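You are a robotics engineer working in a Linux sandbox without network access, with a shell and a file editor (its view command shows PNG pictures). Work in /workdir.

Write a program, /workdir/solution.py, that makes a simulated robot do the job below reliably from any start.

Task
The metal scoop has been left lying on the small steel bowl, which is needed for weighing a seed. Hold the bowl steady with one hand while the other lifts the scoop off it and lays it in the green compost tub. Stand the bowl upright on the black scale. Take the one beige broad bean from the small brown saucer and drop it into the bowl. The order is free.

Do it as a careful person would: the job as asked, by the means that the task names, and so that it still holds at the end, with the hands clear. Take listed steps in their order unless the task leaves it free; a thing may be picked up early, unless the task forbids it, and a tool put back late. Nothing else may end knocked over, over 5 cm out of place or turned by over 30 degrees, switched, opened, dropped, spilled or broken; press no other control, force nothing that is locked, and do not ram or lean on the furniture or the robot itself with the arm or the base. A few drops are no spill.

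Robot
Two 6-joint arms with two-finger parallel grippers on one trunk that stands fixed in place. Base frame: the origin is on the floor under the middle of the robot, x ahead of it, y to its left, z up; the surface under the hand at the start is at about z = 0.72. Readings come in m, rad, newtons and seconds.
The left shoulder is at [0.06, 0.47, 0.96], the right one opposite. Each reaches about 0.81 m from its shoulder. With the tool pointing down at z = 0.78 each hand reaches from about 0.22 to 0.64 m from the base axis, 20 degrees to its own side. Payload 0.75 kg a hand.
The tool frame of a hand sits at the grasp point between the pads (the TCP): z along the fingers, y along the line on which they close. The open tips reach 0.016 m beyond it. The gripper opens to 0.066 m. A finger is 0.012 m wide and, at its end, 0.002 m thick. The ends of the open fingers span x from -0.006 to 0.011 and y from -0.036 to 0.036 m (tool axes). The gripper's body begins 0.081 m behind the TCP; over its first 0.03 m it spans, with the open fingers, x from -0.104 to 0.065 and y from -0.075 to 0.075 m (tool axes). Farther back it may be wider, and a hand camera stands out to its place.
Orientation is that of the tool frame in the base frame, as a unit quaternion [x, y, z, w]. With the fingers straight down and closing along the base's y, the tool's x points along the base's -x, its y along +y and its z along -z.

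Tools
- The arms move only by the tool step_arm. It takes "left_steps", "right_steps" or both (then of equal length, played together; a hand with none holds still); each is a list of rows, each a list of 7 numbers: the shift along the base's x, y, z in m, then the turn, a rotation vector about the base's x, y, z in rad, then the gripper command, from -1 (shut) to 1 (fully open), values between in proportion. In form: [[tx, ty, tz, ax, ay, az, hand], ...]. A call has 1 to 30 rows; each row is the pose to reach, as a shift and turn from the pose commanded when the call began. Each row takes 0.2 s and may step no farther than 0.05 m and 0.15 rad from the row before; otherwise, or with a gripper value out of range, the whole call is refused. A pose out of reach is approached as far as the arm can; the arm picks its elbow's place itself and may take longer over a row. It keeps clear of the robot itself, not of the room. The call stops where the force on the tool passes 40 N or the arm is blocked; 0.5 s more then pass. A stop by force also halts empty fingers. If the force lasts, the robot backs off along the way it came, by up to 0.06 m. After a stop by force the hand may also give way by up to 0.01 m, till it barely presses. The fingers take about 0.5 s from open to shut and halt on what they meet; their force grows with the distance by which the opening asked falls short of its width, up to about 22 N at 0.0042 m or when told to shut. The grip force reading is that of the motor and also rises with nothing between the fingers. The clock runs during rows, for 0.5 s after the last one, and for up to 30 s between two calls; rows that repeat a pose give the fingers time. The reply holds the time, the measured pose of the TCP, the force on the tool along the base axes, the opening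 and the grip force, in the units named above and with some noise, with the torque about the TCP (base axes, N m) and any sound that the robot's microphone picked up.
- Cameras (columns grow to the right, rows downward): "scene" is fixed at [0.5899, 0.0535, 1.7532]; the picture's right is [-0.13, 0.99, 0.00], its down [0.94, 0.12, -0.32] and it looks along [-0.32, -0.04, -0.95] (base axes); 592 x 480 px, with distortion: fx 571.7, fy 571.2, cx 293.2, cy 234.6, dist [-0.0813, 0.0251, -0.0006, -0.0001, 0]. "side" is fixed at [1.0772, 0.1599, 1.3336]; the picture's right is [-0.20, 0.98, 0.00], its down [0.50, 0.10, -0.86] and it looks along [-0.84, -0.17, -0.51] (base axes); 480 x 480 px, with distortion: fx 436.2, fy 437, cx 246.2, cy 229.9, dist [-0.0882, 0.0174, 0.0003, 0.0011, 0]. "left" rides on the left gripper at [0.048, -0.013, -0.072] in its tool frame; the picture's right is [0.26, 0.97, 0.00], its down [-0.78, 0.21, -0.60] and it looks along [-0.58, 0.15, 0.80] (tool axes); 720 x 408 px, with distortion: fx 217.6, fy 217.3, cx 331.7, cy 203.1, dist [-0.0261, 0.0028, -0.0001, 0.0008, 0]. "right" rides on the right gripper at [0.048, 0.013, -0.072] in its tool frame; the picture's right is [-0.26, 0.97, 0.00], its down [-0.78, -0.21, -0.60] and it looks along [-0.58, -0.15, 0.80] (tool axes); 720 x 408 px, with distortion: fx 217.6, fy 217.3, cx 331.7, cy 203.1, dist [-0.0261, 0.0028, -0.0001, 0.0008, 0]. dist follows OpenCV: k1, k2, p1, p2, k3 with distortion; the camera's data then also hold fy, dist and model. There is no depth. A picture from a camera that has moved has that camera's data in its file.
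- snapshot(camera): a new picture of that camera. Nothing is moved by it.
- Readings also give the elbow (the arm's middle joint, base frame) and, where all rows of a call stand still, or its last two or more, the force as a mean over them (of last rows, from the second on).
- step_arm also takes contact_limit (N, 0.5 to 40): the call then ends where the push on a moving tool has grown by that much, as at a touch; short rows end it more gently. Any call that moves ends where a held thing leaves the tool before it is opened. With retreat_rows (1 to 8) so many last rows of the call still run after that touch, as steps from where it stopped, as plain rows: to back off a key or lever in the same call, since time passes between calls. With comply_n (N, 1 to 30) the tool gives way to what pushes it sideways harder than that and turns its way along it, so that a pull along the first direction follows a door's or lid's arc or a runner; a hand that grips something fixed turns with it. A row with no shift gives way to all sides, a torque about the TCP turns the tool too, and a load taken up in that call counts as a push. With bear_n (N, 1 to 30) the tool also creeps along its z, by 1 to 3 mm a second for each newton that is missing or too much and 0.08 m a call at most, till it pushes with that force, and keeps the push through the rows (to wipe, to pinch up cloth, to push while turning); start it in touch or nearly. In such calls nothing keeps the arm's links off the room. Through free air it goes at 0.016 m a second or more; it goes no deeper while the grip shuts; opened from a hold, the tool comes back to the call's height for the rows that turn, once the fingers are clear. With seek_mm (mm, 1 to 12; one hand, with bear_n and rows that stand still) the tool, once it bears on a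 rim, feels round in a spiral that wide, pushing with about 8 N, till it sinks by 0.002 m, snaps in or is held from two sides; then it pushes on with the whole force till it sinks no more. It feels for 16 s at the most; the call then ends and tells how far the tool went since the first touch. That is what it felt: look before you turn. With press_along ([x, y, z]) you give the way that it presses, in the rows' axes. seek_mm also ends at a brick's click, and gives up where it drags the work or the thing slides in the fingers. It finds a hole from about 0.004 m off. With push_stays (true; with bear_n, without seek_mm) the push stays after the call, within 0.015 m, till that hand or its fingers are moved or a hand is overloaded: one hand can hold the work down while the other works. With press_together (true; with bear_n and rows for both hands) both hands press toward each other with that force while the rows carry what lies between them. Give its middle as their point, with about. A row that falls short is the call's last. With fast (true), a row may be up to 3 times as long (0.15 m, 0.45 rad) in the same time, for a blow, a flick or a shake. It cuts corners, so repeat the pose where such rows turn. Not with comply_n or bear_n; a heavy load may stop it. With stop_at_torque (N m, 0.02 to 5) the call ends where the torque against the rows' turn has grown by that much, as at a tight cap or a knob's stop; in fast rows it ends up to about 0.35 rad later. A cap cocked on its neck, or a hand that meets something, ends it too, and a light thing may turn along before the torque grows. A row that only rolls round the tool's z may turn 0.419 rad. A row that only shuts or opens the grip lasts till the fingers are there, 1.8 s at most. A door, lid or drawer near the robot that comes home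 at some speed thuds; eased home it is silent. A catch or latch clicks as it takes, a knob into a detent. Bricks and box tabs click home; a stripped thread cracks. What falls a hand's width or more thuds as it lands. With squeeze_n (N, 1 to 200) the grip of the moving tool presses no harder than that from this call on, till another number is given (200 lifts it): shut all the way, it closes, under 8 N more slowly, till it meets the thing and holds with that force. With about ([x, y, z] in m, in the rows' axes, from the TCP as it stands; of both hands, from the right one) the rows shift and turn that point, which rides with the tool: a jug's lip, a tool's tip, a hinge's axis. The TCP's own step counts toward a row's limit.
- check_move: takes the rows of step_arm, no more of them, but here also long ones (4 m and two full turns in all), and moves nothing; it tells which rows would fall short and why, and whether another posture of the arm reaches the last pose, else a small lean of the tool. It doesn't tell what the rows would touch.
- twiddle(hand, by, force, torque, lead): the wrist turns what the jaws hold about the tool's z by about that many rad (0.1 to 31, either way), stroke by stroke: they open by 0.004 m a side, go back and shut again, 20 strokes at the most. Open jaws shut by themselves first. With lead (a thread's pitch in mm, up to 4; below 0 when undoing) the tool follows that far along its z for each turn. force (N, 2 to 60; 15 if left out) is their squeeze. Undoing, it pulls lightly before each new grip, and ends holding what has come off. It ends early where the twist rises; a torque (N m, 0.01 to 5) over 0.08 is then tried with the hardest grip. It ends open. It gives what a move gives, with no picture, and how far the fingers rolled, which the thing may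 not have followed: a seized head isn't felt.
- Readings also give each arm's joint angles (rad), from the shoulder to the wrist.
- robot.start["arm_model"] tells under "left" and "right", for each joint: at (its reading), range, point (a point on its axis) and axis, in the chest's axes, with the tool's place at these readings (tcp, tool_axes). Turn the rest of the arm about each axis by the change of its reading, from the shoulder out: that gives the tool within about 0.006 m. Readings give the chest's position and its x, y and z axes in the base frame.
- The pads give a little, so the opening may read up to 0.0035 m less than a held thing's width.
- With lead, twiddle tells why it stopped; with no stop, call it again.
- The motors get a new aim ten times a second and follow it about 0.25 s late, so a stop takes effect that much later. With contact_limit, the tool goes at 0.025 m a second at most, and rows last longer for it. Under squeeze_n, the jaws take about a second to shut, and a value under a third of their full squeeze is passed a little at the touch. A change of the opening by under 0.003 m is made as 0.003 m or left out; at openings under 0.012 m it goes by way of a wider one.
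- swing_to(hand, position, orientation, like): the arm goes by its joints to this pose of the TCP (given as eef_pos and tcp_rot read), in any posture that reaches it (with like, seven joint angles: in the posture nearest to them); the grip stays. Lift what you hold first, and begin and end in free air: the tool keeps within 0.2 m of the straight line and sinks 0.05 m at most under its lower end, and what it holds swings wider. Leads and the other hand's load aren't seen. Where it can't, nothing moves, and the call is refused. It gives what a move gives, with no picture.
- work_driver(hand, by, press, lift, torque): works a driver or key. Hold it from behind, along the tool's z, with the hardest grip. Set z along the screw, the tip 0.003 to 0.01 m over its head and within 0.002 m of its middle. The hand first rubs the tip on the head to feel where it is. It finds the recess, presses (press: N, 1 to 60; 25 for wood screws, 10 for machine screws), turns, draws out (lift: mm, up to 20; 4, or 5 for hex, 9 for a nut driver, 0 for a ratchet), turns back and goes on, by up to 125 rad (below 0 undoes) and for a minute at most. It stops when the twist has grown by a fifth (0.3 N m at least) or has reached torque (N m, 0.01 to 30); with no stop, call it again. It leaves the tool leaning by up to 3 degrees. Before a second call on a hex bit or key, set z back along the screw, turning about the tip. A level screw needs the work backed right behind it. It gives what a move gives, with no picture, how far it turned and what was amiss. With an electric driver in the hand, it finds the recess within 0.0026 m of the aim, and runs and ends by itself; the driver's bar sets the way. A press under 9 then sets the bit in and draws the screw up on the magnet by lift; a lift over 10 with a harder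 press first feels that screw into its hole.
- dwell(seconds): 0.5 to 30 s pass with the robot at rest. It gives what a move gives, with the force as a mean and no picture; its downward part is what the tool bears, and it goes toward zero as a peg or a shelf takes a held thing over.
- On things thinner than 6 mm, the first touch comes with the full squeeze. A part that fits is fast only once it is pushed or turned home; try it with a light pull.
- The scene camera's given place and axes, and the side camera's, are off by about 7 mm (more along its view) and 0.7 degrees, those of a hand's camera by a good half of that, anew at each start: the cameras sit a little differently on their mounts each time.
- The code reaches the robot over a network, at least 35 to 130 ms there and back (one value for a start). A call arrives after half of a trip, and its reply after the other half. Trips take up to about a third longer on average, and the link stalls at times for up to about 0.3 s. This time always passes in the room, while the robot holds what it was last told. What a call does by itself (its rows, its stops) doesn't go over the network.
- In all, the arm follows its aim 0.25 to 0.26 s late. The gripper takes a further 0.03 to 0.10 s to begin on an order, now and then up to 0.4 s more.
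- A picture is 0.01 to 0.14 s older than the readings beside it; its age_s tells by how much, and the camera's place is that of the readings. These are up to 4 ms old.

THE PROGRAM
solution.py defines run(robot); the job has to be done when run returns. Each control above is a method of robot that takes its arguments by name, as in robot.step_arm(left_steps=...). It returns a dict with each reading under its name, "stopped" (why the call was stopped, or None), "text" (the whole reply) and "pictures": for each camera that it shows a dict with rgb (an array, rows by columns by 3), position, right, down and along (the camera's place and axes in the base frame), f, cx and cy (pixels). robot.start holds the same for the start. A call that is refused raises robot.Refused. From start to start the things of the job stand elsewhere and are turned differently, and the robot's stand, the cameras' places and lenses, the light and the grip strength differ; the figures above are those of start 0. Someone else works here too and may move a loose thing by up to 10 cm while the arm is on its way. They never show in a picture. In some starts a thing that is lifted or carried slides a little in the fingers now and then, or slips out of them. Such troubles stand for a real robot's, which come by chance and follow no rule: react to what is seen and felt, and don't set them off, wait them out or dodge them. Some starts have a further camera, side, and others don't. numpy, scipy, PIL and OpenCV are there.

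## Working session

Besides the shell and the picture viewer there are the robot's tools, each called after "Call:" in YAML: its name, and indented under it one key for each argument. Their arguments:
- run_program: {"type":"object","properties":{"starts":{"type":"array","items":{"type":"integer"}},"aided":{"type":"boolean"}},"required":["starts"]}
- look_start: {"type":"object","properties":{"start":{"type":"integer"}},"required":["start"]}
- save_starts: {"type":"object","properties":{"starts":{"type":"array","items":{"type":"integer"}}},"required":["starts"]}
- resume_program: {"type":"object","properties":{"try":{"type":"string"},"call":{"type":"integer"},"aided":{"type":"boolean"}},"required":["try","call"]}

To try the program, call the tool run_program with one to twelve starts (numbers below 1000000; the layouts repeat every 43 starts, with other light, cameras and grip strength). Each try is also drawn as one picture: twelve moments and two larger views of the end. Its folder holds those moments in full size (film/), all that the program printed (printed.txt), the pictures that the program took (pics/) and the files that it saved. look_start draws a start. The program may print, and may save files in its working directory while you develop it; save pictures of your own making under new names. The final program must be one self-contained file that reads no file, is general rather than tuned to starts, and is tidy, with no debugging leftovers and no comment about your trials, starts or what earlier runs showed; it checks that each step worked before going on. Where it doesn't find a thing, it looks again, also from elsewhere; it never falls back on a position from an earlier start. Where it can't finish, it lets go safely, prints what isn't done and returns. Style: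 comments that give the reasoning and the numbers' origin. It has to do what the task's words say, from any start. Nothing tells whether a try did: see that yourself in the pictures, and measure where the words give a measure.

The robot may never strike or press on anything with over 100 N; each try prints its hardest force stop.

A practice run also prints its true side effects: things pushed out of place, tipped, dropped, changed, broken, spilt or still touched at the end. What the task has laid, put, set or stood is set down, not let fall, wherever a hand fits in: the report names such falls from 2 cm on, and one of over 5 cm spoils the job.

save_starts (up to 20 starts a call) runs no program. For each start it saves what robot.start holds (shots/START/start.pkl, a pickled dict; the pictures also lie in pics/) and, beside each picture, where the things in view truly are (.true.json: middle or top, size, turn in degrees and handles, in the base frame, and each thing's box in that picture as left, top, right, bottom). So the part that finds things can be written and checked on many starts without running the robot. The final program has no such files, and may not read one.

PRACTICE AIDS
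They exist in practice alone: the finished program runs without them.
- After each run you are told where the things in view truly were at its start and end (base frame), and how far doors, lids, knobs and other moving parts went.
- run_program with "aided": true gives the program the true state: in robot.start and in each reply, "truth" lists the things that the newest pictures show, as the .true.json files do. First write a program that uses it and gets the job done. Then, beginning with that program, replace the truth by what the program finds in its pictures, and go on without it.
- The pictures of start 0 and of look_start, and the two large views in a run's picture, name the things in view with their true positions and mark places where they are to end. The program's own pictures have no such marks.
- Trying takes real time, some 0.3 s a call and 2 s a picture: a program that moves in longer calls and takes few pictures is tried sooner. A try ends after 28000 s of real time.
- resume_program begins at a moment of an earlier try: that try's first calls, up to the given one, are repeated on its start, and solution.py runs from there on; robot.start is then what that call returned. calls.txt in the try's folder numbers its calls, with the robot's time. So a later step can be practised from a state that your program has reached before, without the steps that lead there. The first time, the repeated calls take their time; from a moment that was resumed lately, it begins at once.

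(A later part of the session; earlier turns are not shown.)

```bash
cd /workdir && cat src/f_job.py
```

```text
# ---------------------------------------------------------------- the job

def pinch(rim, outward, slope, lean, depth):
    """The pose in which the fingertips are `depth` along the fingers beyond a wall's rim."""
    R = astride(outward, slope, lean)
    return Place(rim + R[:, 2] * depth - R @ TIPS, R)


def apart(a, b):
    return np.linalg.norm((a.p - b.p)[:2])


class Job:
    def __init__(self, robot):
        self.robot = robot
        self.left, self.right = Hand(robot, "left"), Hand(robot, "right")
        self.fixed = [camera for camera in ("scene", "side") if camera in robot.start["pictures"]]
        self.places = {}        # where each thing was last seen or let go, by its name
        self.tub_marks = {}     # where each fixed camera saw the tub at that time
        self.attitude = None    # the left hand's tilt in the tub, with its camera toward x

    # ------------------------------------------------------------ finding things

    def overview(self, camera):
        picture = self.robot.snapshot(camera=camera)["pictures"][camera]
        view = View(picture)
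        view.hide(self.left.bulk() + self.right.bulk())
        LOOK(camera, picture, view)
        return view

    def hints(self, hand, shape, height):
        """Places to look at: the last known one, what the fixed cameras show, then all along the bench."""
        if shape.name in self.places:
            yield Place([*self.places[shape.name].p[:2], height], self.places[shape.name].R)
        for camera in self.fixed:
            if not hand.load:
                hand.park()
            found = self.overview(camera).find(shape, Place([0.38, 0.1 * hand.sign, height], np.eye(3)), 0.45)
            FOUND(shape, found)
            if found.quality > 0.8 * shape.sure:
                yield Place([*found.p[:2], height], found.R)
        if not hand.load:
            for y in (0.1, 0.3, -0.1):
                yield Place([0.38, y * hand.sign, height], np.eye(3))

    def spot(self, hand, shape, view, hint, reach=0.18):
        """A thing's place in a hand's view, noted, or None if it does not show there."""
        found = view.track(shape, hint) if hand.load else view.find(shape, hint, reach)
        FOUND(shape, found)
        if found.quality < shape.sure or found.sight < (0.1 if hand.load else 0.5):
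            return None
        hand.tip, self.places[shape.name] = found.tip, found
        return found

    def locate(self, hand, shape, height=BENCH, outlook=None):
        """Find a thing with a hand's camera. Returns that view; a loaded hand looks from `outlook(place)`."""
        for hint in self.hints(hand, shape, height):
            if hand.load:
                hand.carry(hand.nearest(hand.as_read(outlook(hint))))
            view = hand.look() if hand.load else hand.look_over(hint.p)
            if self.spot(hand, shape, view, hint):
                return view
        raise Trouble(f"the {shape.name} is not to be seen")

    def follow(self, hand, shape, slack):
        """Look at a thing again; it has to lie within `slack` of where it was. Returns the view."""
        view, last = hand.look(), self.places[shape.name]
        found = view.track(shape, last)
        FOUND(shape, found)
        if found.quality > shape.sure:
            hand.tip, self.places[shape.name] = found.tip, found
        if found.quality <= shape.sure or apart(found, last) > slack:
            raise Trouble(f"the {shape.name} is not where it was")
        return view

    def close_in(self, hand, grasp, see, stages, within):
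        """Go toward the pose `grasp()` in stages, looking anew at each. Returns that pose.

        The joints have play that the readings do not show, so a sideways step right before
        the thing cannot be trusted. The last stage is therefore approached again until the
        picture shows the fingers in line, `within` so much along the way that they close.
        """
        def stage(distance, slack):
            hand.go(hand.as_read(grasp()).back(distance), max(0.04, 1.2 * distance))
            see(slack)

        # The reading's error changes by up to 4 cm with the posture, but little between stages.
        for distance, slack in zip(stages, (0.05, 0.025, 0.025)):
            stage(distance, slack)
        for _ in range(4):
            pose = hand.as_read(grasp())
            miss = np.abs(pose.inverse().of(hand.pose.p))
            MISS(miss)
            if miss[1] < within and miss[0] < 0.005:
                return pose
            hand.go(pose.back(stages[-1] + 0.012), 0.04, learn=False)
            stage(stages[-1], 0.025)
        raise Trouble(f"the {hand.side} hand does not get in line")

    # ------------------------------------------------------------ the scoop

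    def near_side(self):
        """The level way across the scoop on the bowl that points toward the robot."""
        across = heading(self.places[STACK.name].yaw + 90)
        return across if across[0] < 0 else -across

    def hold_bowl(self, shape):
        """Pinch the rim on the robot's side, where the scoop leaves it free."""
        hand = self.right

        def grasp(lean):
            outward = self.near_side() if shape is STACK else heading(side)
            rim = self.places[shape.name].p + outward * BOWL_RADIUS + UP * BOWL_HEIGHT
            return pinch(rim, outward, BOWL_SLOPE, lean, 0.016)

        # A lean of 8 degrees keeps 4 cm from the left gripper; each further one gains 3 mm of reach.
        side = 180 if self.places[shape.name].p[0] > 0.34 else 90
        lean = 8 + np.clip(hand.overreach(grasp(8)) / 0.003, 0, 30)
        STEP('to bowl', hand)
        hand.opening = 0.019    # the inner finger has 23 mm between the rim and the scoop
        pose = self.close_in(hand, lambda: grasp(lean), lambda slack: self.follow(hand, shape, slack),
                             (0.12, 0.06, 0.027), 0.003)
        if hand.enter(pose):
            raise Trouble("a fingertip has met the bowl")
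        hand.take(BOWL, pose.inverse() @ hand.as_read(self.places[shape.name]))

    def wall_grasp(self, stretch):
        """The left hand on the scoop's far wall; leaning toward the mouth, it keeps clear of the right hand.

        With `stretch` it leans more toward its shoulder, which gains 3.5 cm of reach for each 1.
        """
        scoop, far = self.places[STACK.name] @ ON_BOWL, -self.near_side()
        rim = scoop.of([0.012 + 0.006 * stretch, 0.0369 * np.sign(far @ scoop.R[:, 1]), 0.0153])
        return pinch(rim, far, 5 - 8 * stretch, 32 + 8 * stretch, 0.021 + 0.003 * stretch)

    def take_scoop(self):
        """Lift the scoop off the bowl, which the right hand holds."""
        hand = self.left
        # A bowl beyond the left hand's reach is first drawn nearer, along the bench.
        short = hand.overreach(self.wall_grasp(1.4))
        if short > 0:
            nearer = unit((hand.shoulder - self.right.pose.p) * [0.3, 1, 0]) * (1.3 * short + 0.01)
            self.right.go(self.right.pose.moved(nearer + 0.001 * UP), 0.02)
            self.places[STACK.name] = self.places[STACK.name].moved(nearer)
        stretch = np.clip(hand.overreach(self.wall_grasp(0)) / 0.035, 0.0, 1.4)
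        MISS((stretch * 10,))
        hand.opening = 0.026
        pose = self.close_in(hand, lambda: self.wall_grasp(stretch), lambda slack: self.follow(hand, STACK, slack),
                             (0.13, 0.075, 0.042), 0.004)
        if hand.enter(pose):
            raise Trouble("a fingertip has met the scoop")
        self.right.rest_a_while()
        self.right.check_grip()
        # The wall flares by 21 degrees where it is pinched, so the scoop rolls until it lies along the pads.
        rolled = Place(np.zeros(3), turn([-np.radians(16 + 8 * stretch), 0, 0]))
        hand.take(SCOOP, rolled @ pose.inverse() @ hand.as_read(self.places[STACK.name] @ ON_BOWL))
        self.places[SCOOP.name] = hand.pose @ hand.hold
        # In the tub the hand may lean by 29 degrees, or its camera would meet the rim.
        self.attitude = astride(heading(-90), 5, 29)
        hand.go(pose.moved([0.0, 0.005, 0.04]), 0.05)
        STEP('scooplift', hand)
        hand.go(pose.moved([0.0, 0.06, 0.1]), 0.1)
        STEP('scooplift2', hand)

    def see_loose_scoop(self, view, starts, doubt):
        fits = [view.tilted(shape, starts, doubt) for shape in (SCOOP, LIGHT_SCOOP)]
        found = max(fits, key=lambda fit: fit.score)
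        FOUND(SCOOP, found)
        if found.quality < SCOOP.sure:
            raise Trouble("the scoop is not to be seen")
        self.places[SCOOP.name] = found

    def pick_up_scoop(self):
        """Take a scoop that has got away by its neck, where it balances whichever way up it lies."""
        hand = self.left
        last = self.places.get(SCOOP.name, Place([0.38, 0.1, BENCH], np.eye(3)))
        near = np.array([*last.p[:2], BENCH + 0.04])
        view = hand.look_over(near)
        starts = []
        for shape in (SCOOP, LIGHT_SCOOP):
            for plan in view.candidates(shape, near, 0.2, 2):
                # Upright or on its side on the bench, leaning on the tub or the bowl, or across the tub.
                for height, pitch, roll in ((0.02, -6, 0), (0.037, 0, 90), (0.06, -25, 0), (0.06, 25, 0), (0.1, 0, 0)):
                    p = view.eye + (plan.p - view.eye) * (BENCH + height - view.eye[2]) / (plan.p - view.eye)[2]
                    starts.append(Place(p, plan.R @ turn([0, np.radians(pitch), 0]) @ turn([np.radians(roll), 0, 0])))
        self.see_loose_scoop(view, starts, 0.02)
        side = 140 + wrap(self.places[SCOOP.name].yaw - 140, 180)

        def grasp():
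            scoop = self.places[SCOOP.name]
            return Place(scoop.of([-0.048, 0, 0.006]), leaning(0, 0, side + wrap(scoop.yaw - side, 180)))

        hand.opening = 0.045
        pose = self.close_in(hand, grasp, lambda _: self.see_loose_scoop(hand.look(), [self.places[SCOOP.name]], 0.02),
                             (0.14, 0.08, 0.05), 0.005)
        hand.enter(pose)    # the fingertips may well meet what the scoop lies on
        hand.take(SCOOP, hand.pose.inverse() @ self.places[SCOOP.name])
        self.attitude = leaning(0, 0, 0)
        hand.go(hand.pose.moved(UP * 0.03), 0.05)

    def find_tub(self):
        """Find the tub with the left hand, and note where the fixed cameras see it then."""
        view = self.locate(self.left, TUB)
        self.left.park()
        self.tub_marks = {}
        for camera in self.fixed:
            self.tub_marks[camera] = self.tub_from(camera)
        return view

    def tub_from(self, camera):
        view = self.overview(camera)
        view.height_doubt = 0.002
        found = view.track(TUB, self.places[TUB.name])
        FOUND(TUB, found)
        return found if found.quality > 0.9 * TUB.sure and found.sight > 0.25 else None

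    def tub_now(self):
        """The tub's place. The held scoop fills the hand's picture, so a fixed camera tells whether it was moved."""
        tub = self.places[TUB.name]
        for camera in self.fixed:
            now, then = self.tub_from(camera), self.tub_marks.get(camera)
            if now:
                # Fixed and hand cameras differ by 3.5 cm at most, and a fit wavers by 8 mm and 4 degrees.
                then = then if then and apart(then, tub) < 0.035 else tub
                swing = wrap(now.yaw - then.yaw, 180)
                if apart(now, then) > 0.008 or abs(swing) > 4:
                    return Place(tub.p + (now.p - then.p) * [1, 1, 0], about_z(swing) @ tub.R)
                break
        return tub

    def lay_scoop(self):
        hand = self.left

        def over(tub, lowest):
            """The hand's pose with the scoop's plan in the middle of the tub's.

            The scoop is as long as the tub's floor, so it goes in on the diagonal. With the
            camera toward 60 degrees the hand leans neither over the crates nor into its own arm.
            """
            azimuth = min((tub.yaw + a for a in (30, -30, 150, -150)), key=lambda a: abs(wrap(a - 65)))
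            R = about_z(azimuth) @ self.attitude
            plan = hand.hold.of(SCOOP.corners) @ R.T @ tub.R
            middle = (plan.max(0) + plan.min(0)) / 2
            return hand.as_read(Place(tub.of([-middle[0], -middle[1], lowest - plan[:, 2].min()]), R))

        tub = self.tub_now()
        for _ in range(3):
            hand.carry(over(tub, TUB_HEIGHT + 0.03))
            STEP('nearTub', hand)
            aimed, tub = tub, self.tub_now()
            if apart(aimed, tub) < 0.015 and abs(wrap(aimed.yaw - tub.yaw, 180)) < 6:
                break
        else:
            raise Trouble("the tub does not stay where it is")
        hand.go(over(aimed, TUB_HEIGHT + 0.012), 0.05)
        pose = over(aimed, COMPOST + 0.012)
        hand.go(pose, 0.06, learn=False)
        STEP('intub0', hand)
        hand.lower(pose, 0.06)
        STEP('intub', hand)
        self.places[TUB.name], self.tub_marks = tub, {}
        self.places[SCOOP.name] = hand.pose @ hand.hold
        hand.release(0.024)
        STEP('released', hand)

    def scoop_in_tub(self):
        """Whether the scoop lies on the compost, all of it within the rim."""
        view = self.find_tub()
        tub = self.places[TUB.name]
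        view.settle(tub, 0.006)
        scoop = view.find(LIGHT_SCOOP, Place(tub.p + UP * (COMPOST + 0.021), turn([0, -np.radians(6), 0])), 0.05)
        FOUND(LIGHT_SCOOP, scoop)
        plan = np.abs((tub.inverse() @ scoop).of(SCOOP.corners))
        return scoop.quality > LIGHT_SCOOP.sure and (plan[:, :2] < [0.125, 0.095]).all()

    def move_scoop(self):
        if not self.left.load:
            if SCOOP.name in self.places:
                # It has slipped or lies badly: free the way, then see where it is.
                self.right.let_go()
                if self.scoop_in_tub():
                    return
                bowl = self.places[STACK.name]
                covered = self.spot(self.right, STACK, self.right.look_over(bowl.p), bowl, 0.12)
            else:
                covered = self.right.load or self.locate(self.right, STACK)
            if covered:
                if not self.right.load:
                    self.hold_bowl(STACK)
                self.take_scoop()
            else:
                self.right.park()
                self.pick_up_scoop()
        self.lay_scoop()
        if not self.scoop_in_tub():
            raise Trouble("the scoop does not lie in the tub")

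    # ------------------------------------------------------------ the bowl

    def stand_bowl(self):
        hand = self.right
        if hand.pose.p[2] < hand.taken.p[2] + 0.02:
            hand.go(hand.pose.moved(UP * 0.04), 0.05)
        hand.check_hold()
        STEP('bowllift', hand)

        def over(scale, height):
            # With the hand at this side of the bowl, its camera looks across the scale.
            side = 130 if scale.p[0] > 0.3 else 90
            turned = about_z(side - azimuth_of(hand.hold.inverse().p))
            return Place(scale.of(PAN + UP * height), turned) @ hand.hold.inverse()

        def outlook(scale):
            # From 5 cm short of the pan the camera sees the display and a corner past the bowl.
            pose = over(scale, 0.035)
            return pose.moved(pose.R[:, 0] * [0.05, 0.05, 0])

        self.locate(hand, SCALE, outlook=outlook)
        hand.go(hand.as_read(over(self.places[SCALE.name], 0.025)), 0.06)
        hand.check_hold()
        self.follow(hand, SCALE, 0.025)
        pose = hand.as_read(over(self.places[SCALE.name], 0.01))
        hand.go(pose, 0.04)
        STEP('overpan', hand)
        hand.lower(pose, 0.03)
        STEP('onscale', hand)
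        self.places[BOWL.name] = Place((hand.pose @ hand.hold).p, np.eye(3))
        hand.release(0.018)
        STEP('stood', hand)

    def bowl_on_scale(self):
        """How far from the pan's middle the bowl stands, or None if it is not upright on the scale; and the view."""
        view = self.locate(self.right, SCALE)
        scale = self.places[SCALE.name]
        pan = Place(scale.of(PAN), np.eye(3))
        view.settle(scale, 0.004)
        bowl = self.spot(self.right, BOWL_ON_SCALE, view, pan, 0.08)
        return bowl and apart(bowl, pan), view

    def move_bowl(self):
        hand = self.right
        if not hand.load:
            off = self.bowl_on_scale()[0]
            if off is not None and off < ON_PAN:
                return
            if off is None:
                self.places.setdefault(BOWL.name, self.places[STACK.name])
                self.locate(hand, BOWL)
            self.hold_bowl(BOWL if off is None else BOWL_ON_SCALE)
        self.stand_bowl()
        off = self.bowl_on_scale()[0]
        if off is None or off > ON_PAN:
            raise Trouble("the bowl does not stand on the scale's pan")

    # ------------------------------------------------------------ the bean

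    def bean_in(self, view, shape, floor):
        """The bean's place on the floor of a dish just seen in this view, or None."""
        dish = self.places[shape.name]
        view.settle(dish, 0.001)
        found = view.find(BEAN, dish.moved(UP * floor), 0.035)
        FOUND(BEAN, found)
        return found if found.quality > BEAN.sure and apart(found, dish) < 0.04 else None

    def take_bean(self, see):
        hand = self.right

        def grasp(skew, lean, tip):
            bean = self.places[BEAN.name]
            side = -90 + (skew or wrap(bean.yaw + 90, 180))
            R = turn(-np.radians(tip) * heading(side)) @ leaning(side + 180, lean, side)
            return Place(bean.p - R @ TIPS, R)

        # Best is a hand straight down, across the bean. Near the robot's deck the gripper
        # has to be skewed and leant away from it, so as to keep 8 mm clear.
        for posture in ((0, 0, 0), (-30, 15, 6), (-45, 20, 6), (-60, 20, 6), (-90, 30, 0)):
            pose = hand.as_read(grasp(*posture)).moved([-0.008, 0, 0])
            if hand.clear_at([pose.back(0.12), pose]):
                break
        else:
            raise Trouble("the bean lies out of reach")
        MISS(posture)
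        STEP('to bean', hand)
        hand.opening = 0.028
        pose = self.close_in(hand, lambda: grasp(*posture), see, (0.12, 0.05, 0.02), 0.003).moved(UP * 0.006)
        hand.go(pose, 0.03, learn=False)
        hand.lower(pose, 0.02)
        STEP('bean0', hand)
        hand.take(BEAN, Place(TIPS, np.diag([1.0, -1.0, -1.0])), 10)
        hand.go(hand.pose.moved(UP * 0.03), 0.05)
        hand.check_grip()
        STEP('beanlift', hand)

    def fetch_bean(self):
        hand = self.right

        def in_saucer(slack):
            bean = self.bean_in(self.follow(hand, SAUCER, slack), SAUCER, SAUCER_FLOOR)
            if not bean:
                raise Trouble("the bean is not to be seen in the saucer")
            self.places[BEAN.name] = bean

        self.locate(hand, SAUCER)
        self.places[BEAN.name] = Place(self.places[SAUCER.name].p + UP * SAUCER_FLOOR, about_z(90))
        self.take_bean(in_saucer)

    def drop_bean(self):
        """Let the bean go from 1 cm over the bowl's floor, so that it cannot bounce out."""
        hand = self.right
        R = leaning(0, 0, -90)

        def over(bowl):
            return Place(bowl.p + UP * (BOWL_FLOOR + 0.014) - R @ TIPS, R)

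        self.locate(hand, BOWL_ON_SCALE, BENCH + SCALE_HEIGHT, lambda bowl: over(bowl).back(0.07))
        pose = self.close_in(hand, lambda: over(self.places[BOWL.name]),
                             lambda slack: self.follow(hand, BOWL_ON_SCALE, slack), (0.045,), 0.005)
        hand.go(pose, 0.04)
        STEP('inbowl', hand)
        hand.release(hand.gap + 0.012)
        hand.go(pose.back(0.08), 0.08)

    def bean_in_bowl(self):
        hand, bowl = self.right, self.places[BOWL.name]
        hand.withdraw()
        hand.go(hand.as_read(Place(bowl.p + UP * 0.12, leaning(0, 0, -90))))
        return self.bean_in(self.follow(hand, BOWL_ON_SCALE, 0.05), BOWL_ON_SCALE, BOWL_FLOOR)

    def move_bean(self):
        if not self.right.load:
            if BEAN.name in self.places and self.bean_in_bowl():
                return
            self.fetch_bean()
        self.drop_bean()
        if not self.bean_in_bowl():
            raise Trouble("the bean does not lie in the bowl")

    # ------------------------------------------------------------ the whole

    def survey(self):
        self.left.park()
        self.right.park()
        self.find_tub()
        self.locate(self.right, SCALE)

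    def recover(self):
        """After a mishap: note where a load was lost, and take empty hands out of the way."""
        for hand in (self.left, self.right):
            hand.rest_a_while()
            if hand.load and hand.gap < EMPTY:
                self.places[hand.load.name] = Place((hand.pose @ hand.hold).p, np.eye(3))
                hand.load = None
            if not hand.load:
                hand.grip(max(hand.opening, 0.019))
                hand.withdraw()

    def attempt(self, step):
        """Try a step up to four times. Returns whether it worked."""
        for count in range(4):
            try:
                if count:
                    self.recover()
                step()
                return True
            except (Trouble, self.robot.Refused) as trouble:
                print(f"{step.__name__}: {trouble}")
                TROUBLE(self, trouble)
        return False

    def do(self):
        steps = [(self.survey, "tub and scale found"), (self.move_scoop, "scoop laid in the tub"),
                 (self.move_bowl, "bowl stood on the scale"), (self.move_bean, "bean dropped into the bowl")]
        while steps and self.attempt(steps[0][0]):
            steps.pop(0)
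        for hand in (self.left, self.right):
            self.attempt(hand.let_go)
        print("Not done: " + "; ".join(text for _, text in steps) if steps else "Done.")


def run(robot):
    job = Job(robot)
    BEGIN(job)
    try:
        job.do()
    finally:
        END(job)
```

```bash
cd /workdir && cat src/c_shapes.py src/d_view.py
```

```text
# ---------------------------------------------------------------- shapes

class Shape:
    """A thing as convex parts, the uppermost first; a part is (corner points, colour).

    `colour` is what the thing is first sought by and `top` the height at which that shows
    from above. `period` is the turn after which it looks the same (0: any turn). A `floor`
    is a part that is seen through the last one. `sure` is the least quality of a fit that
    counts: about two thirds of what the true outline gets.
    """

    def __init__(self, name, colour, top, period, sure, parts, floor=None, hollow=False):
        self.name, self.colour, self.top, self.period, self.sure = name, colour, top, period, sure
        self.parts, self.floor, self.hollow = parts + ([floor] if floor else []), floor, hollow
        self.corners = np.vstack([corners for corners, _ in parts])
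        self.radius = np.linalg.norm(self.corners[:, :2], axis=1).max()
        self.colours = sorted({colour for _, colour in self.parts})


def oval(a, b, z, count=48):
    t = np.linspace(0, 2 * np.pi, count, endpoint=False)
    return np.column_stack([a * np.cos(t), b * np.sin(t), np.full(count, z)])


def rounded(length, width, corner, z):
    ring = oval(corner, corner, z, 20) @ about_z(9).T
    return ring + np.sign(ring) * [length / 2 - corner, width / 2 - corner, 0]


def box(xs, ys, zs):
    return np.array([[x, y, z] for x in xs for y in ys for z in zs], float)


def padded(points, margin):
    return (np.asarray(points)[:, None] + unit(box((-1, 1), (-1, 1), (-1, 1))) * margin).reshape(-1, 3)


def trough(stations):
    """The scoop's half-round body, from stations (x, half width, z of the rim)."""
    t = np.linspace(-np.pi / 2, np.pi / 2, 15)
    floors = np.interp([x for x, _, _ in stations], [0.075, 0.11], [-0.0205, -0.0138])
    return np.vstack([np.column_stack([np.full(t.size, x), half * np.sin(t), rim + (floor - rim) * np.cos(t)])
                      for (x, half, rim), floor in zip(stations, floors)])


def rod(stations):
    """A round bar along x, from stations (x, radius, z of its axis)."""
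    return np.vstack([oval(r, r, x, 12)[:, [2, 0, 1]] + UP * z for x, r, z in stations])


# The sizes are measured on the things. Each frame stands on the thing's support, but the
# scoop's: that lies at the middle of its length and height, with x toward its mouth.
BOWL_RADIUS, BOWL_HEIGHT, BOWL_FLOOR, BOWL_SLOPE = 0.0545, 0.046, 0.002, 19.0
SCALE_HEIGHT = 0.018
PAN = np.array([0.018, 0.0, SCALE_HEIGHT])      # the pan's middle, away from the display
ON_PAN = 0.025                                  # this far from it, the bowl's foot is still 2 cm inside the edge
TUB_HEIGHT, COMPOST = 0.09, 0.022
SAUCER_FLOOR = 0.004

TROUGH = trough([(-0.0202, 0.035, 0.0144), (0.015, 0.0369, 0.0153), (0.05, 0.0374, 0.014), (0.075, 0.0362, 0.0087),
                 (0.093, 0.0329, 0.0), (0.104, 0.0208, -0.0095), (0.11, 0.005, -0.0128)])
NECK = rod([(-0.0202, 0.006, 0.0055), (-0.045, 0.006, 0.006)])
HANDLE = rod([(-0.045, 0.006, 0.006), (-0.07, 0.0097, 0.005), (-0.0995, 0.0104, 0.0065),
              (-0.106, 0.0076, 0.007), (-0.109, 0.001, 0.0075)])
# On the bowl the scoop rests with its mouth raised by 9 degrees, rolled by 13 to its left.
ON_BOWL = Place([-0.0095, -0.0023, 0.058], about_z(2) @ turn([0, -np.radians(9), 0]) @ turn([-np.radians(12.7), 0, 0]))
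RIM, FLOOR = oval(BOWL_RADIUS, BOWL_RADIUS, BOWL_HEIGHT), oval(0.0385, 0.0385, BOWL_FLOOR)
BEAN_BODY = np.vstack([oval(0.012 * r, 0.0075 * r, z, 24) for r, z in ((0.6, 0.0007), (1, 0.0035), (0.6, 0.0063))])

SCOOP = Shape("scoop", "grey", 0.006, 360, 0.38, [(part, "grey") for part in (TROUGH, HANDLE, NECK)])
STACK = Shape("bowl with the scoop", "grey", 0.064, 360, 0.41,
              [(ON_BOWL.of(part), "grey") for part in (TROUGH, HANDLE, NECK)] + [(RIM, "grey")])
BOWL = Shape("bowl", "grey", BOWL_HEIGHT, 0, 0.42, [(RIM, "grey")], floor=(FLOOR, "light"))
SCALE = Shape("scale", "grey", SCALE_HEIGHT, 360, 0.55,
              [(box((-0.1, -0.074), (-0.031, 0.031), (SCALE_HEIGHT,)), "light"),
               (np.vstack([rounded(0.22, 0.17, 0.018, z) for z in (0.004, SCALE_HEIGHT)]), "grey")])
TUB = Shape("tub", "green", TUB_HEIGHT, 180, 0.55,
            [(np.vstack([rounded(0.244, 0.184, 0.02, TUB_HEIGHT), rounded(0.244, 0.184, 0.02, 0.083),
                         rounded(0.205, 0.145, 0.015, 0.0)]), "green")], hollow=True)
SAUCER = Shape("saucer", "red", 0.021, 0, 0.48, [(np.vstack([oval(0.0495, 0.0495, 0.02), oval(0.03, 0.03, 0.0)]), "red")])
BEAN = Shape("bean", "beige", 0.0035, 180, 0.38, [(BEAN_BODY, "beige")])
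# On the dark compost it is lightness that tells the steel.
LIGHT_SCOOP = Shape("scoop", "light", 0.006, 360, 0.55, [(part, "light") for part in (TROUGH, HANDLE, NECK)])
# Steel on the black scale hardly differs in colour, but the bowl's floor mirrors the roof light.
BOWL_ON_SCALE = Shape("bowl", "light", BOWL_FLOOR, 0, 0.45, [(RIM, "light")], floor=(FLOOR, "light"))

# A finger in the tool's axes, y from its pad outward, measured in the hand cameras'
# pictures: the outline of its end, then its blade and its root as convex parts.
FINGER_END = np.array([[12.2, 10.35, -4], [8.6, 0.2, 16], [-1.7, 0.06, 16], [-15.5, 3.7, -24]]) / 1000
FINGER_PARTS = [np.array([[9, 0, 16], [-2, 0, 16], [19, 5, -39], [19, 25, -39], [16, 21, -25],
                          [-16, 21, -25], [-24, 6, -55], [-24, 25, -55]]) / 1000,
                np.vstack([box((-24, 19), (5, 25), (-39,)), box((28,), (6, 25), (-47, -55)),
                           box((-24, 20), (7, 30), (-70,))]) / 1000]
# The rest of the gripper, within its given bounds: the fingers' rail and what stands across it.
HAND_PARTS = [box((-0.028, 0.028), (-0.075, 0.075), (-0.111, -0.081)), box((-0.104, 0.065), (-0.03, 0.03), (-0.2, -0.081))]


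def finger(points, gap, side):
    return (points + [0, gap / 2, 0]) * [1, side, 1]


# ---------------------------------------------------------------- seeing

def ramp(value, low, high):
    return np.clip((value - low) / (high - low), 0.0, 1.0)


def search(score, start, spread, rounds, count):
    """Climb a rough score: draw many tries and move the cloud to the best eighth."""
    draws = np.random.default_rng(0)
    mean, cloud = np.array(start, float), np.diag(np.square(spread))
    for _ in range(rounds):
        tries = draws.multivariate_normal(mean, cloud, count)
        tries[0] = mean
        best = tries[np.argsort(-score(tries))[:count // 8]] - mean
        mean, cloud = mean + best.mean(0), 0.3 * cloud + 0.7 * best.T @ best / len(best)
    return mean


def silhouette(points, eye):
    """The closed outline of a convex part as seen from `eye`, and the outward normals
    of the planes through the eye and its edges."""
    rays = unit(points - eye)
    mid = unit(rays.max(0) + rays.min(0))
    flat = rays @ tool_frame(mid, np.roll(mid, 1) + [0.3, -0.7, 0.1])
    order = cv2.convexHull((flat[:, :2] / flat[:, 2:].clip(0.02) * 1e4).astype(np.float32), returnPoints=False)
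    ring = points[np.append(order, order[0])]
    normals = unit(np.cross(ring[:-1] - eye, ring[1:] - eye))
    return ring, normals * -np.sign(normals @ unit(rays.mean(0)))[:, None]


def behind(normals, rays):
    return (rays @ normals.T < 0).all(-1)


class Sighting(Place):
    """A thing's place as fitted to a picture, with the camera's tip that goes with it.

    `quality` is how well the outline's visible share, `sight`, fits the picture.
    """

    def __init__(self, p, R, tip, score, quality, sight):
        super().__init__(p, R)
        self.tip, self.score, self.quality, self.sight = tip, score, quality, sight


class View:
    """A picture with its camera, and what each pixel's colour speaks for."""

    def __init__(self, picture):
        self.rgb = picture["rgb"].astype(np.float32)
        self.eye = np.array(picture["position"], float)
        self.axes = Rotation.from_matrix([picture["right"], picture["down"], picture["along"]]).as_matrix()
        self.focus = np.array([picture["f"], picture.get("fy", picture["f"])])
        self.centre = np.array([picture["cx"], picture["cy"]])
        self.bend = picture.get("dist", [0.0, 0.0])[:2]     # the other terms make under 0.5 px
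        self.seen = np.ones(self.rgb.shape[:2], np.float32)
        # The point about which the camera may be tipped, by how much it is thought to be
        # (rad, about x and y), and how far that and its height may be off.
        self.pivot, self.tip, self.tip_doubt, self.height_doubt = self.eye, np.zeros(2), 0.002, 0.012
        self.colours = self.classify()
        self.blurred = {}

    def classify(self):
        """Grey, green, red and beige from 0 to 1, and lightness, judged against the bench's wood.

        The wood fills much of any picture and takes the same colour cast as the rest.
        In logarithms of colour ratios, steel is 0.3 or more bluer than it, the tub 0.2
        greener and the saucer 0.35 redder.
        """
        rgb = cv2.GaussianBlur(self.rgb, (0, 0), 0.7)
        r, g, b = np.log(rgb + 15).transpose(2, 0, 1)
        blue, green = b - r, g - r
        wood = (rgb[..., 0] > 90) & (rgb[..., 0] < 245) & (blue < -0.2) & (green < -0.03) & (green > 0.6 * blue)
        tone = [np.median(v[wood]) for v in (blue, green, g)] if wood.mean() > 0.01 else [-0.45, -0.19, 5.0]
        blue, green, light = blue - tone[0], green - tone[1], g - tone[2]
        # Where red is burnt out, wood looks pale and the saucer shows only by its lack of green.
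        burnt = ramp(rgb[..., 0], 238, 252) * ramp(rgb[..., 0] - rgb[..., 2], 3, 15)
        leafy = ramp(green - 0.45 * blue, 0.08, 0.18) * (1 - burnt)
        red = np.maximum(ramp(-green, 0.15, 0.35) * ramp(0.45 * blue - green, 0.08, 0.2),
                         burnt * ramp(-green, 0.0, 0.12))
        # Steel that mirrors the bench is brown, but much darker than it.
        grey = np.maximum(ramp(blue, 0.08, 0.3), ramp(-light, 0.65, 1.0)) * (1 - leafy) * (1 - red) * (1 - burnt)
        beige = (1 - red) * ramp(-blue, -0.25, -0.1)
        return {"grey": grey, "green": leafy, "red": red, "beige": beige, "light": 1.5 * light}

    def pixels(self, points):
        local = (points - self.eye) @ self.axes.T
        flat = local[..., :2] / local[..., 2:].clip(1e-4)
        r2 = (flat ** 2).sum(-1, keepdims=True).clip(0, 6)
        return flat * (1 + self.bend[0] * r2 + self.bend[1] * r2 ** 2) * self.focus + self.centre

    def sample(self, image, points):
        at = self.pixels(points).clip(-9, 2000).astype(np.float32)
        return cv2.remap(image, at[..., 0], at[..., 1], cv2.INTER_LINEAR)

    def hide(self, parts):
        """Leave out what lies behind these convex parts (points in the base frame)."""
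        height, width = self.seen.shape
        bent = (np.dstack(np.meshgrid(np.arange(0.5, width, 2), np.arange(0.5, height, 2))) - self.centre) / self.focus
        flat = bent
        for _ in range(4):
            r2 = (flat ** 2).sum(-1, keepdims=True)
            flat = bent / (1 + self.bend[0] * r2 + self.bend[1] * r2 ** 2)
        rays = np.dstack([flat, np.ones(flat.shape[:2])]) @ self.axes
        hidden = np.any([behind(silhouette(part, self.eye)[1], rays) for part in parts], axis=0)
        self.seen *= 1 - cv2.dilate(cv2.resize(hidden.astype(np.float32), (width, height)), np.ones((5, 5)))
        self.blurred = {}

    def layers(self, colours, blur):
        """Red, green, blue, the seen share and the classes of these colours, blurred."""
        key = (*colours, blur)
        if key not in self.blurred:
            stack = np.dstack([self.rgb, self.seen] + [self.colours[colour] for colour in colours])
            self.blurred[key] = cv2.GaussianBlur(stack.astype(np.float32), (0, 0), blur)
        return self.blurred[key]

    def as_seen(self, points, tip):
        """Where points seem to be if the camera is tipped by `tip` about its pivot."""
        return self.pivot + (points - self.pivot) @ turn([*tip, 0]).T

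    def probes(self, shape, place, offset):
        """Pairs of points `offset` pixels inside and outside the outline, and each pair's layer."""
        eye = place.inverse().of(self.eye)
        points, normals, channels, covers = [], [], [], []
        for part in shape.parts:
            ring, planes = silhouette(part[0], eye)
            rays = unit(ring - eye)
            run = np.r_[0, np.cumsum(np.linalg.norm(np.diff(rays, axis=0), axis=1))]
            at = np.arange(0, run[-1], min(shape.radius / np.linalg.norm(eye) / 16, 0.035))
            nearness = np.interp(at, run, 1 / np.linalg.norm(ring - eye, axis=1))
            spots = eye + np.column_stack([np.interp(at, run, rays[:, k]) for k in range(3)]) / nearness[:, None]
            free = np.ones(len(at), bool)
            for cover in covers:
                free &= behind(cover, spots - eye) == (part is shape.floor)
            points.append(spots[free])
            normals.append(planes[np.searchsorted(run, at, "right") - 1][free])
            channels.append(np.full(free.sum(), 4 + shape.colours.index(part[1])))
            covers.append(planes)
        points, normals = np.vstack(points), np.vstack(normals)
        step = normals * np.linalg.norm(points - eye, axis=1, keepdims=True) * offset / self.focus[0]
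        return np.vstack([points - step, points + step]), np.concatenate(channels)

    def agreement(self, layers, points, channels):
        """For each probe: how well it fits (up to 1), and how far it is in sight."""
        inner, outer = np.split(self.sample(layers, points), 2, axis=-2)
        change = inner - outer
        level = (inner[..., :3].sum(-1) + outer[..., :3].sum(-1)) / 6
        contrast = np.linalg.norm(change[..., :3], axis=-1) / (level + 40)
        fit = 0.5 * contrast / (contrast + 0.25) + 0.5 * change[:, np.arange(len(channels)), channels].clip(-1, 1)
        return fit, ramp(np.minimum(inner[..., 3], outer[..., 3]), 0.6, 0.95)

    def refine(self, shape, place, offsets, anchor=None):
        """Fit a shape's outline to the picture, from coarse to fine, starting at `place`.

        Sought are the thing's place and turn and how the camera is tipped. The thing is
        expected at the height of `place`, give or take the camera's doubt, and within about
        2 cm and 5 degrees of `anchor`: that keeps a half-seen outline from sliding along itself.
        """
        state = np.r_[self.as_seen(place.p, self.tip), 0.0, self.tip]
        pixel = np.linalg.norm(place.p - self.eye) / self.focus[0]

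        def poses(tries):
            tipped = turn(np.column_stack([tries[:, 4:], np.zeros(len(tries))]))
            level = self.pivot + np.einsum("nji,nj->ni", tipped, tries[:, :3] - self.pivot)
            return level, tipped @ turn(tries[:, 3:4] * UP) @ place.R

        def score(tries):
            level, axes = poses(tries)
            fit, sight = self.agreement(layers, tries[:, None, :3] + points @ axes.transpose(0, 2, 1), channels)
            doubt = ((level[:, 2] - place.p[2]) / self.height_doubt) ** 2
            doubt += (((tries[:, 4:] - self.tip) / self.tip_doubt) ** 2).sum(1)
            if anchor is not None:
                doubt += (((level - anchor.p)[:, :2] / 0.02) ** 2).sum(1) + (tries[:, 3] / 0.08) ** 2
            # A hidden probe counts as a middling one, so that nothing is gained by hiding.
            return (fit * sight + 0.3 * (1 - sight)).mean(1) - 0.015 * doubt

        for offset in offsets:
            layers = self.layers(shape.colours, 0.5 * offset)
            points, channels = self.probes(shape, Place(state[:3], poses(state[None])[1][0]), offset)
            slack = 1.3 * offset * pixel
            swing = slack / shape.radius
            spread = [slack, slack, min(2 * slack, self.height_doubt), swing if shape.period else 1e-6,
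                      *[min(1.5 * swing, self.tip_doubt)] * 2]
            state = search(score, state, spread, 7, 160)
        level, axes = poses(state[None])
        fit, sight = self.agreement(layers, state[None, None, :3] + points @ axes.transpose(0, 2, 1), channels)
        return Sighting(level[0], turn(state[3] * UP) @ place.R, state[4:], score(state[None])[0],
                        (fit * sight).sum() / (sight.sum() + 1), sight.mean())

    def candidates(self, shape, near, reach, count=3):
        """Likely places within `reach` of `near`: the shape's plan is slid and turned over
        the picture as it would look from straight above."""
        cell = min(0.004, shape.radius / 8)
        half, band = int(shape.radius / cell) + 5, 3
        steps = np.arange(-int(reach / cell) - half, int(reach / cell) + half + 1) * cell
        xs, ys = np.meshgrid(near[0] + steps, near[1] + steps)
        plane = self.as_seen(np.dstack([xs, ys, np.full(xs.shape, near[2] + shape.top)]), self.tip)
        layers = self.sample(self.layers([shape.colour], 1.0), plane)
        plan = ((layers[..., 4] - (0.0 if shape.colour == "light" else 0.5)) * layers[..., 3]).astype(np.float32)
        yaws = np.arange(0, shape.period, np.degrees(2.5 * cell / shape.radius)) if shape.period else [0.0]
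        disc = cv2.getStructuringElement(cv2.MORPH_ELLIPSE, (2 * band + 1,) * 2)
        matches = []
        for yaw in yaws:
            body = np.zeros((2 * half + 1,) * 2, np.uint8)
            for corners, colour in [shape.floor] if shape.top == BOWL_FLOOR else shape.parts:
                spots = (corners @ about_z(yaw).T)[:, :2] / cell + half
                cv2.fillConvexPoly(body, cv2.convexHull(np.round(spots * 8).astype(np.int32)), 1, shift=3)
            around = cv2.dilate(body, disc) - body
            if shape.hollow:
                around += cv2.erode(body, disc, iterations=4)
                body -= cv2.erode(body, disc)
            stencil = body / body.sum() - around / around.sum()
            matches.append(cv2.matchTemplate(plan, stencil.astype(np.float32), cv2.TM_CCORR))
        matches = np.array(matches)
        xs, ys = xs[half:-half, half:-half], ys[half:-half, half:-half]
        matches[:, (np.hypot(xs - near[0], ys - near[1]) > reach) | (xs < FREE_X[0]) | (xs > FREE_X[1])] = -9
        places = []
        for _ in range(count):
            k, i, j = np.unravel_index(matches.argmax(), matches.shape)
            places.append(Place([xs[i, j], ys[i, j], near[2]], about_z(yaws[k])))
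            alike = np.abs(wrap(np.array(yaws) - yaws[k], shape.period or 360)) < 25
            matches[alike[:, None, None] & (np.hypot(xs - xs[i, j], ys - ys[i, j]) < 0.4 * shape.radius)] = -9
        return places

    def best(self, shape, starts, anchor=None):
        """The best fit from these starts. A large outline is also tried from far off."""
        size = shape.radius * self.focus[0] / np.linalg.norm(starts[0].p - self.eye)
        ladders = [(12.0, 6.0, 3.0, 1.5), (6.0, 3.0, 1.5)] if size > 60 else [(3.0, 1.5)] if size > 12 else [(1.5, 1.0)]
        fits = [self.refine(shape, start, offsets, anchor) for start in starts for offsets in ladders]
        return max(fits, key=lambda fit: fit.score)

    def find(self, shape, guess, reach):
        """The best place for a shape within `reach` of a guess, at the guess's height."""
        starts = self.candidates(shape, guess.p, reach)
        tilt = about_z(-guess.yaw) @ guess.R
        return self.best(shape, [Place(start.p, start.R @ tilt) for start in starts] + [guess, Place(starts[0].p, guess.R)])

    def track(self, shape, last):
        """The place of a thing that was seen before: near there, unless it fits clearly better elsewhere."""
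        near = self.best(shape, [last], last)
        other = self.best(shape, self.candidates(shape, last.p, 0.13, 2))
        return other if other.score > near.score + 0.03 else near

    def tilted(self, shape, starts, height_doubt, anchor=None):
        """The best fit for a thing that need not lie level: here the tip is the thing's, not the camera's."""
        self.pivot, self.tip, self.tip_doubt, self.height_doubt = starts[0].p, np.zeros(2), 0.15, height_doubt
        found = self.best(shape, starts, anchor)
        found.p, found.R = self.as_seen(found.p, found.tip), turn([*found.tip, 0]) @ found.R
        return found

    def settle(self, sighting, height_doubt):
        """Take this picture's tip as known from a larger thing in it, and its heights nearly so."""
        self.tip, self.tip_doubt, self.height_doubt = sighting.tip, 0.002, height_doubt
```

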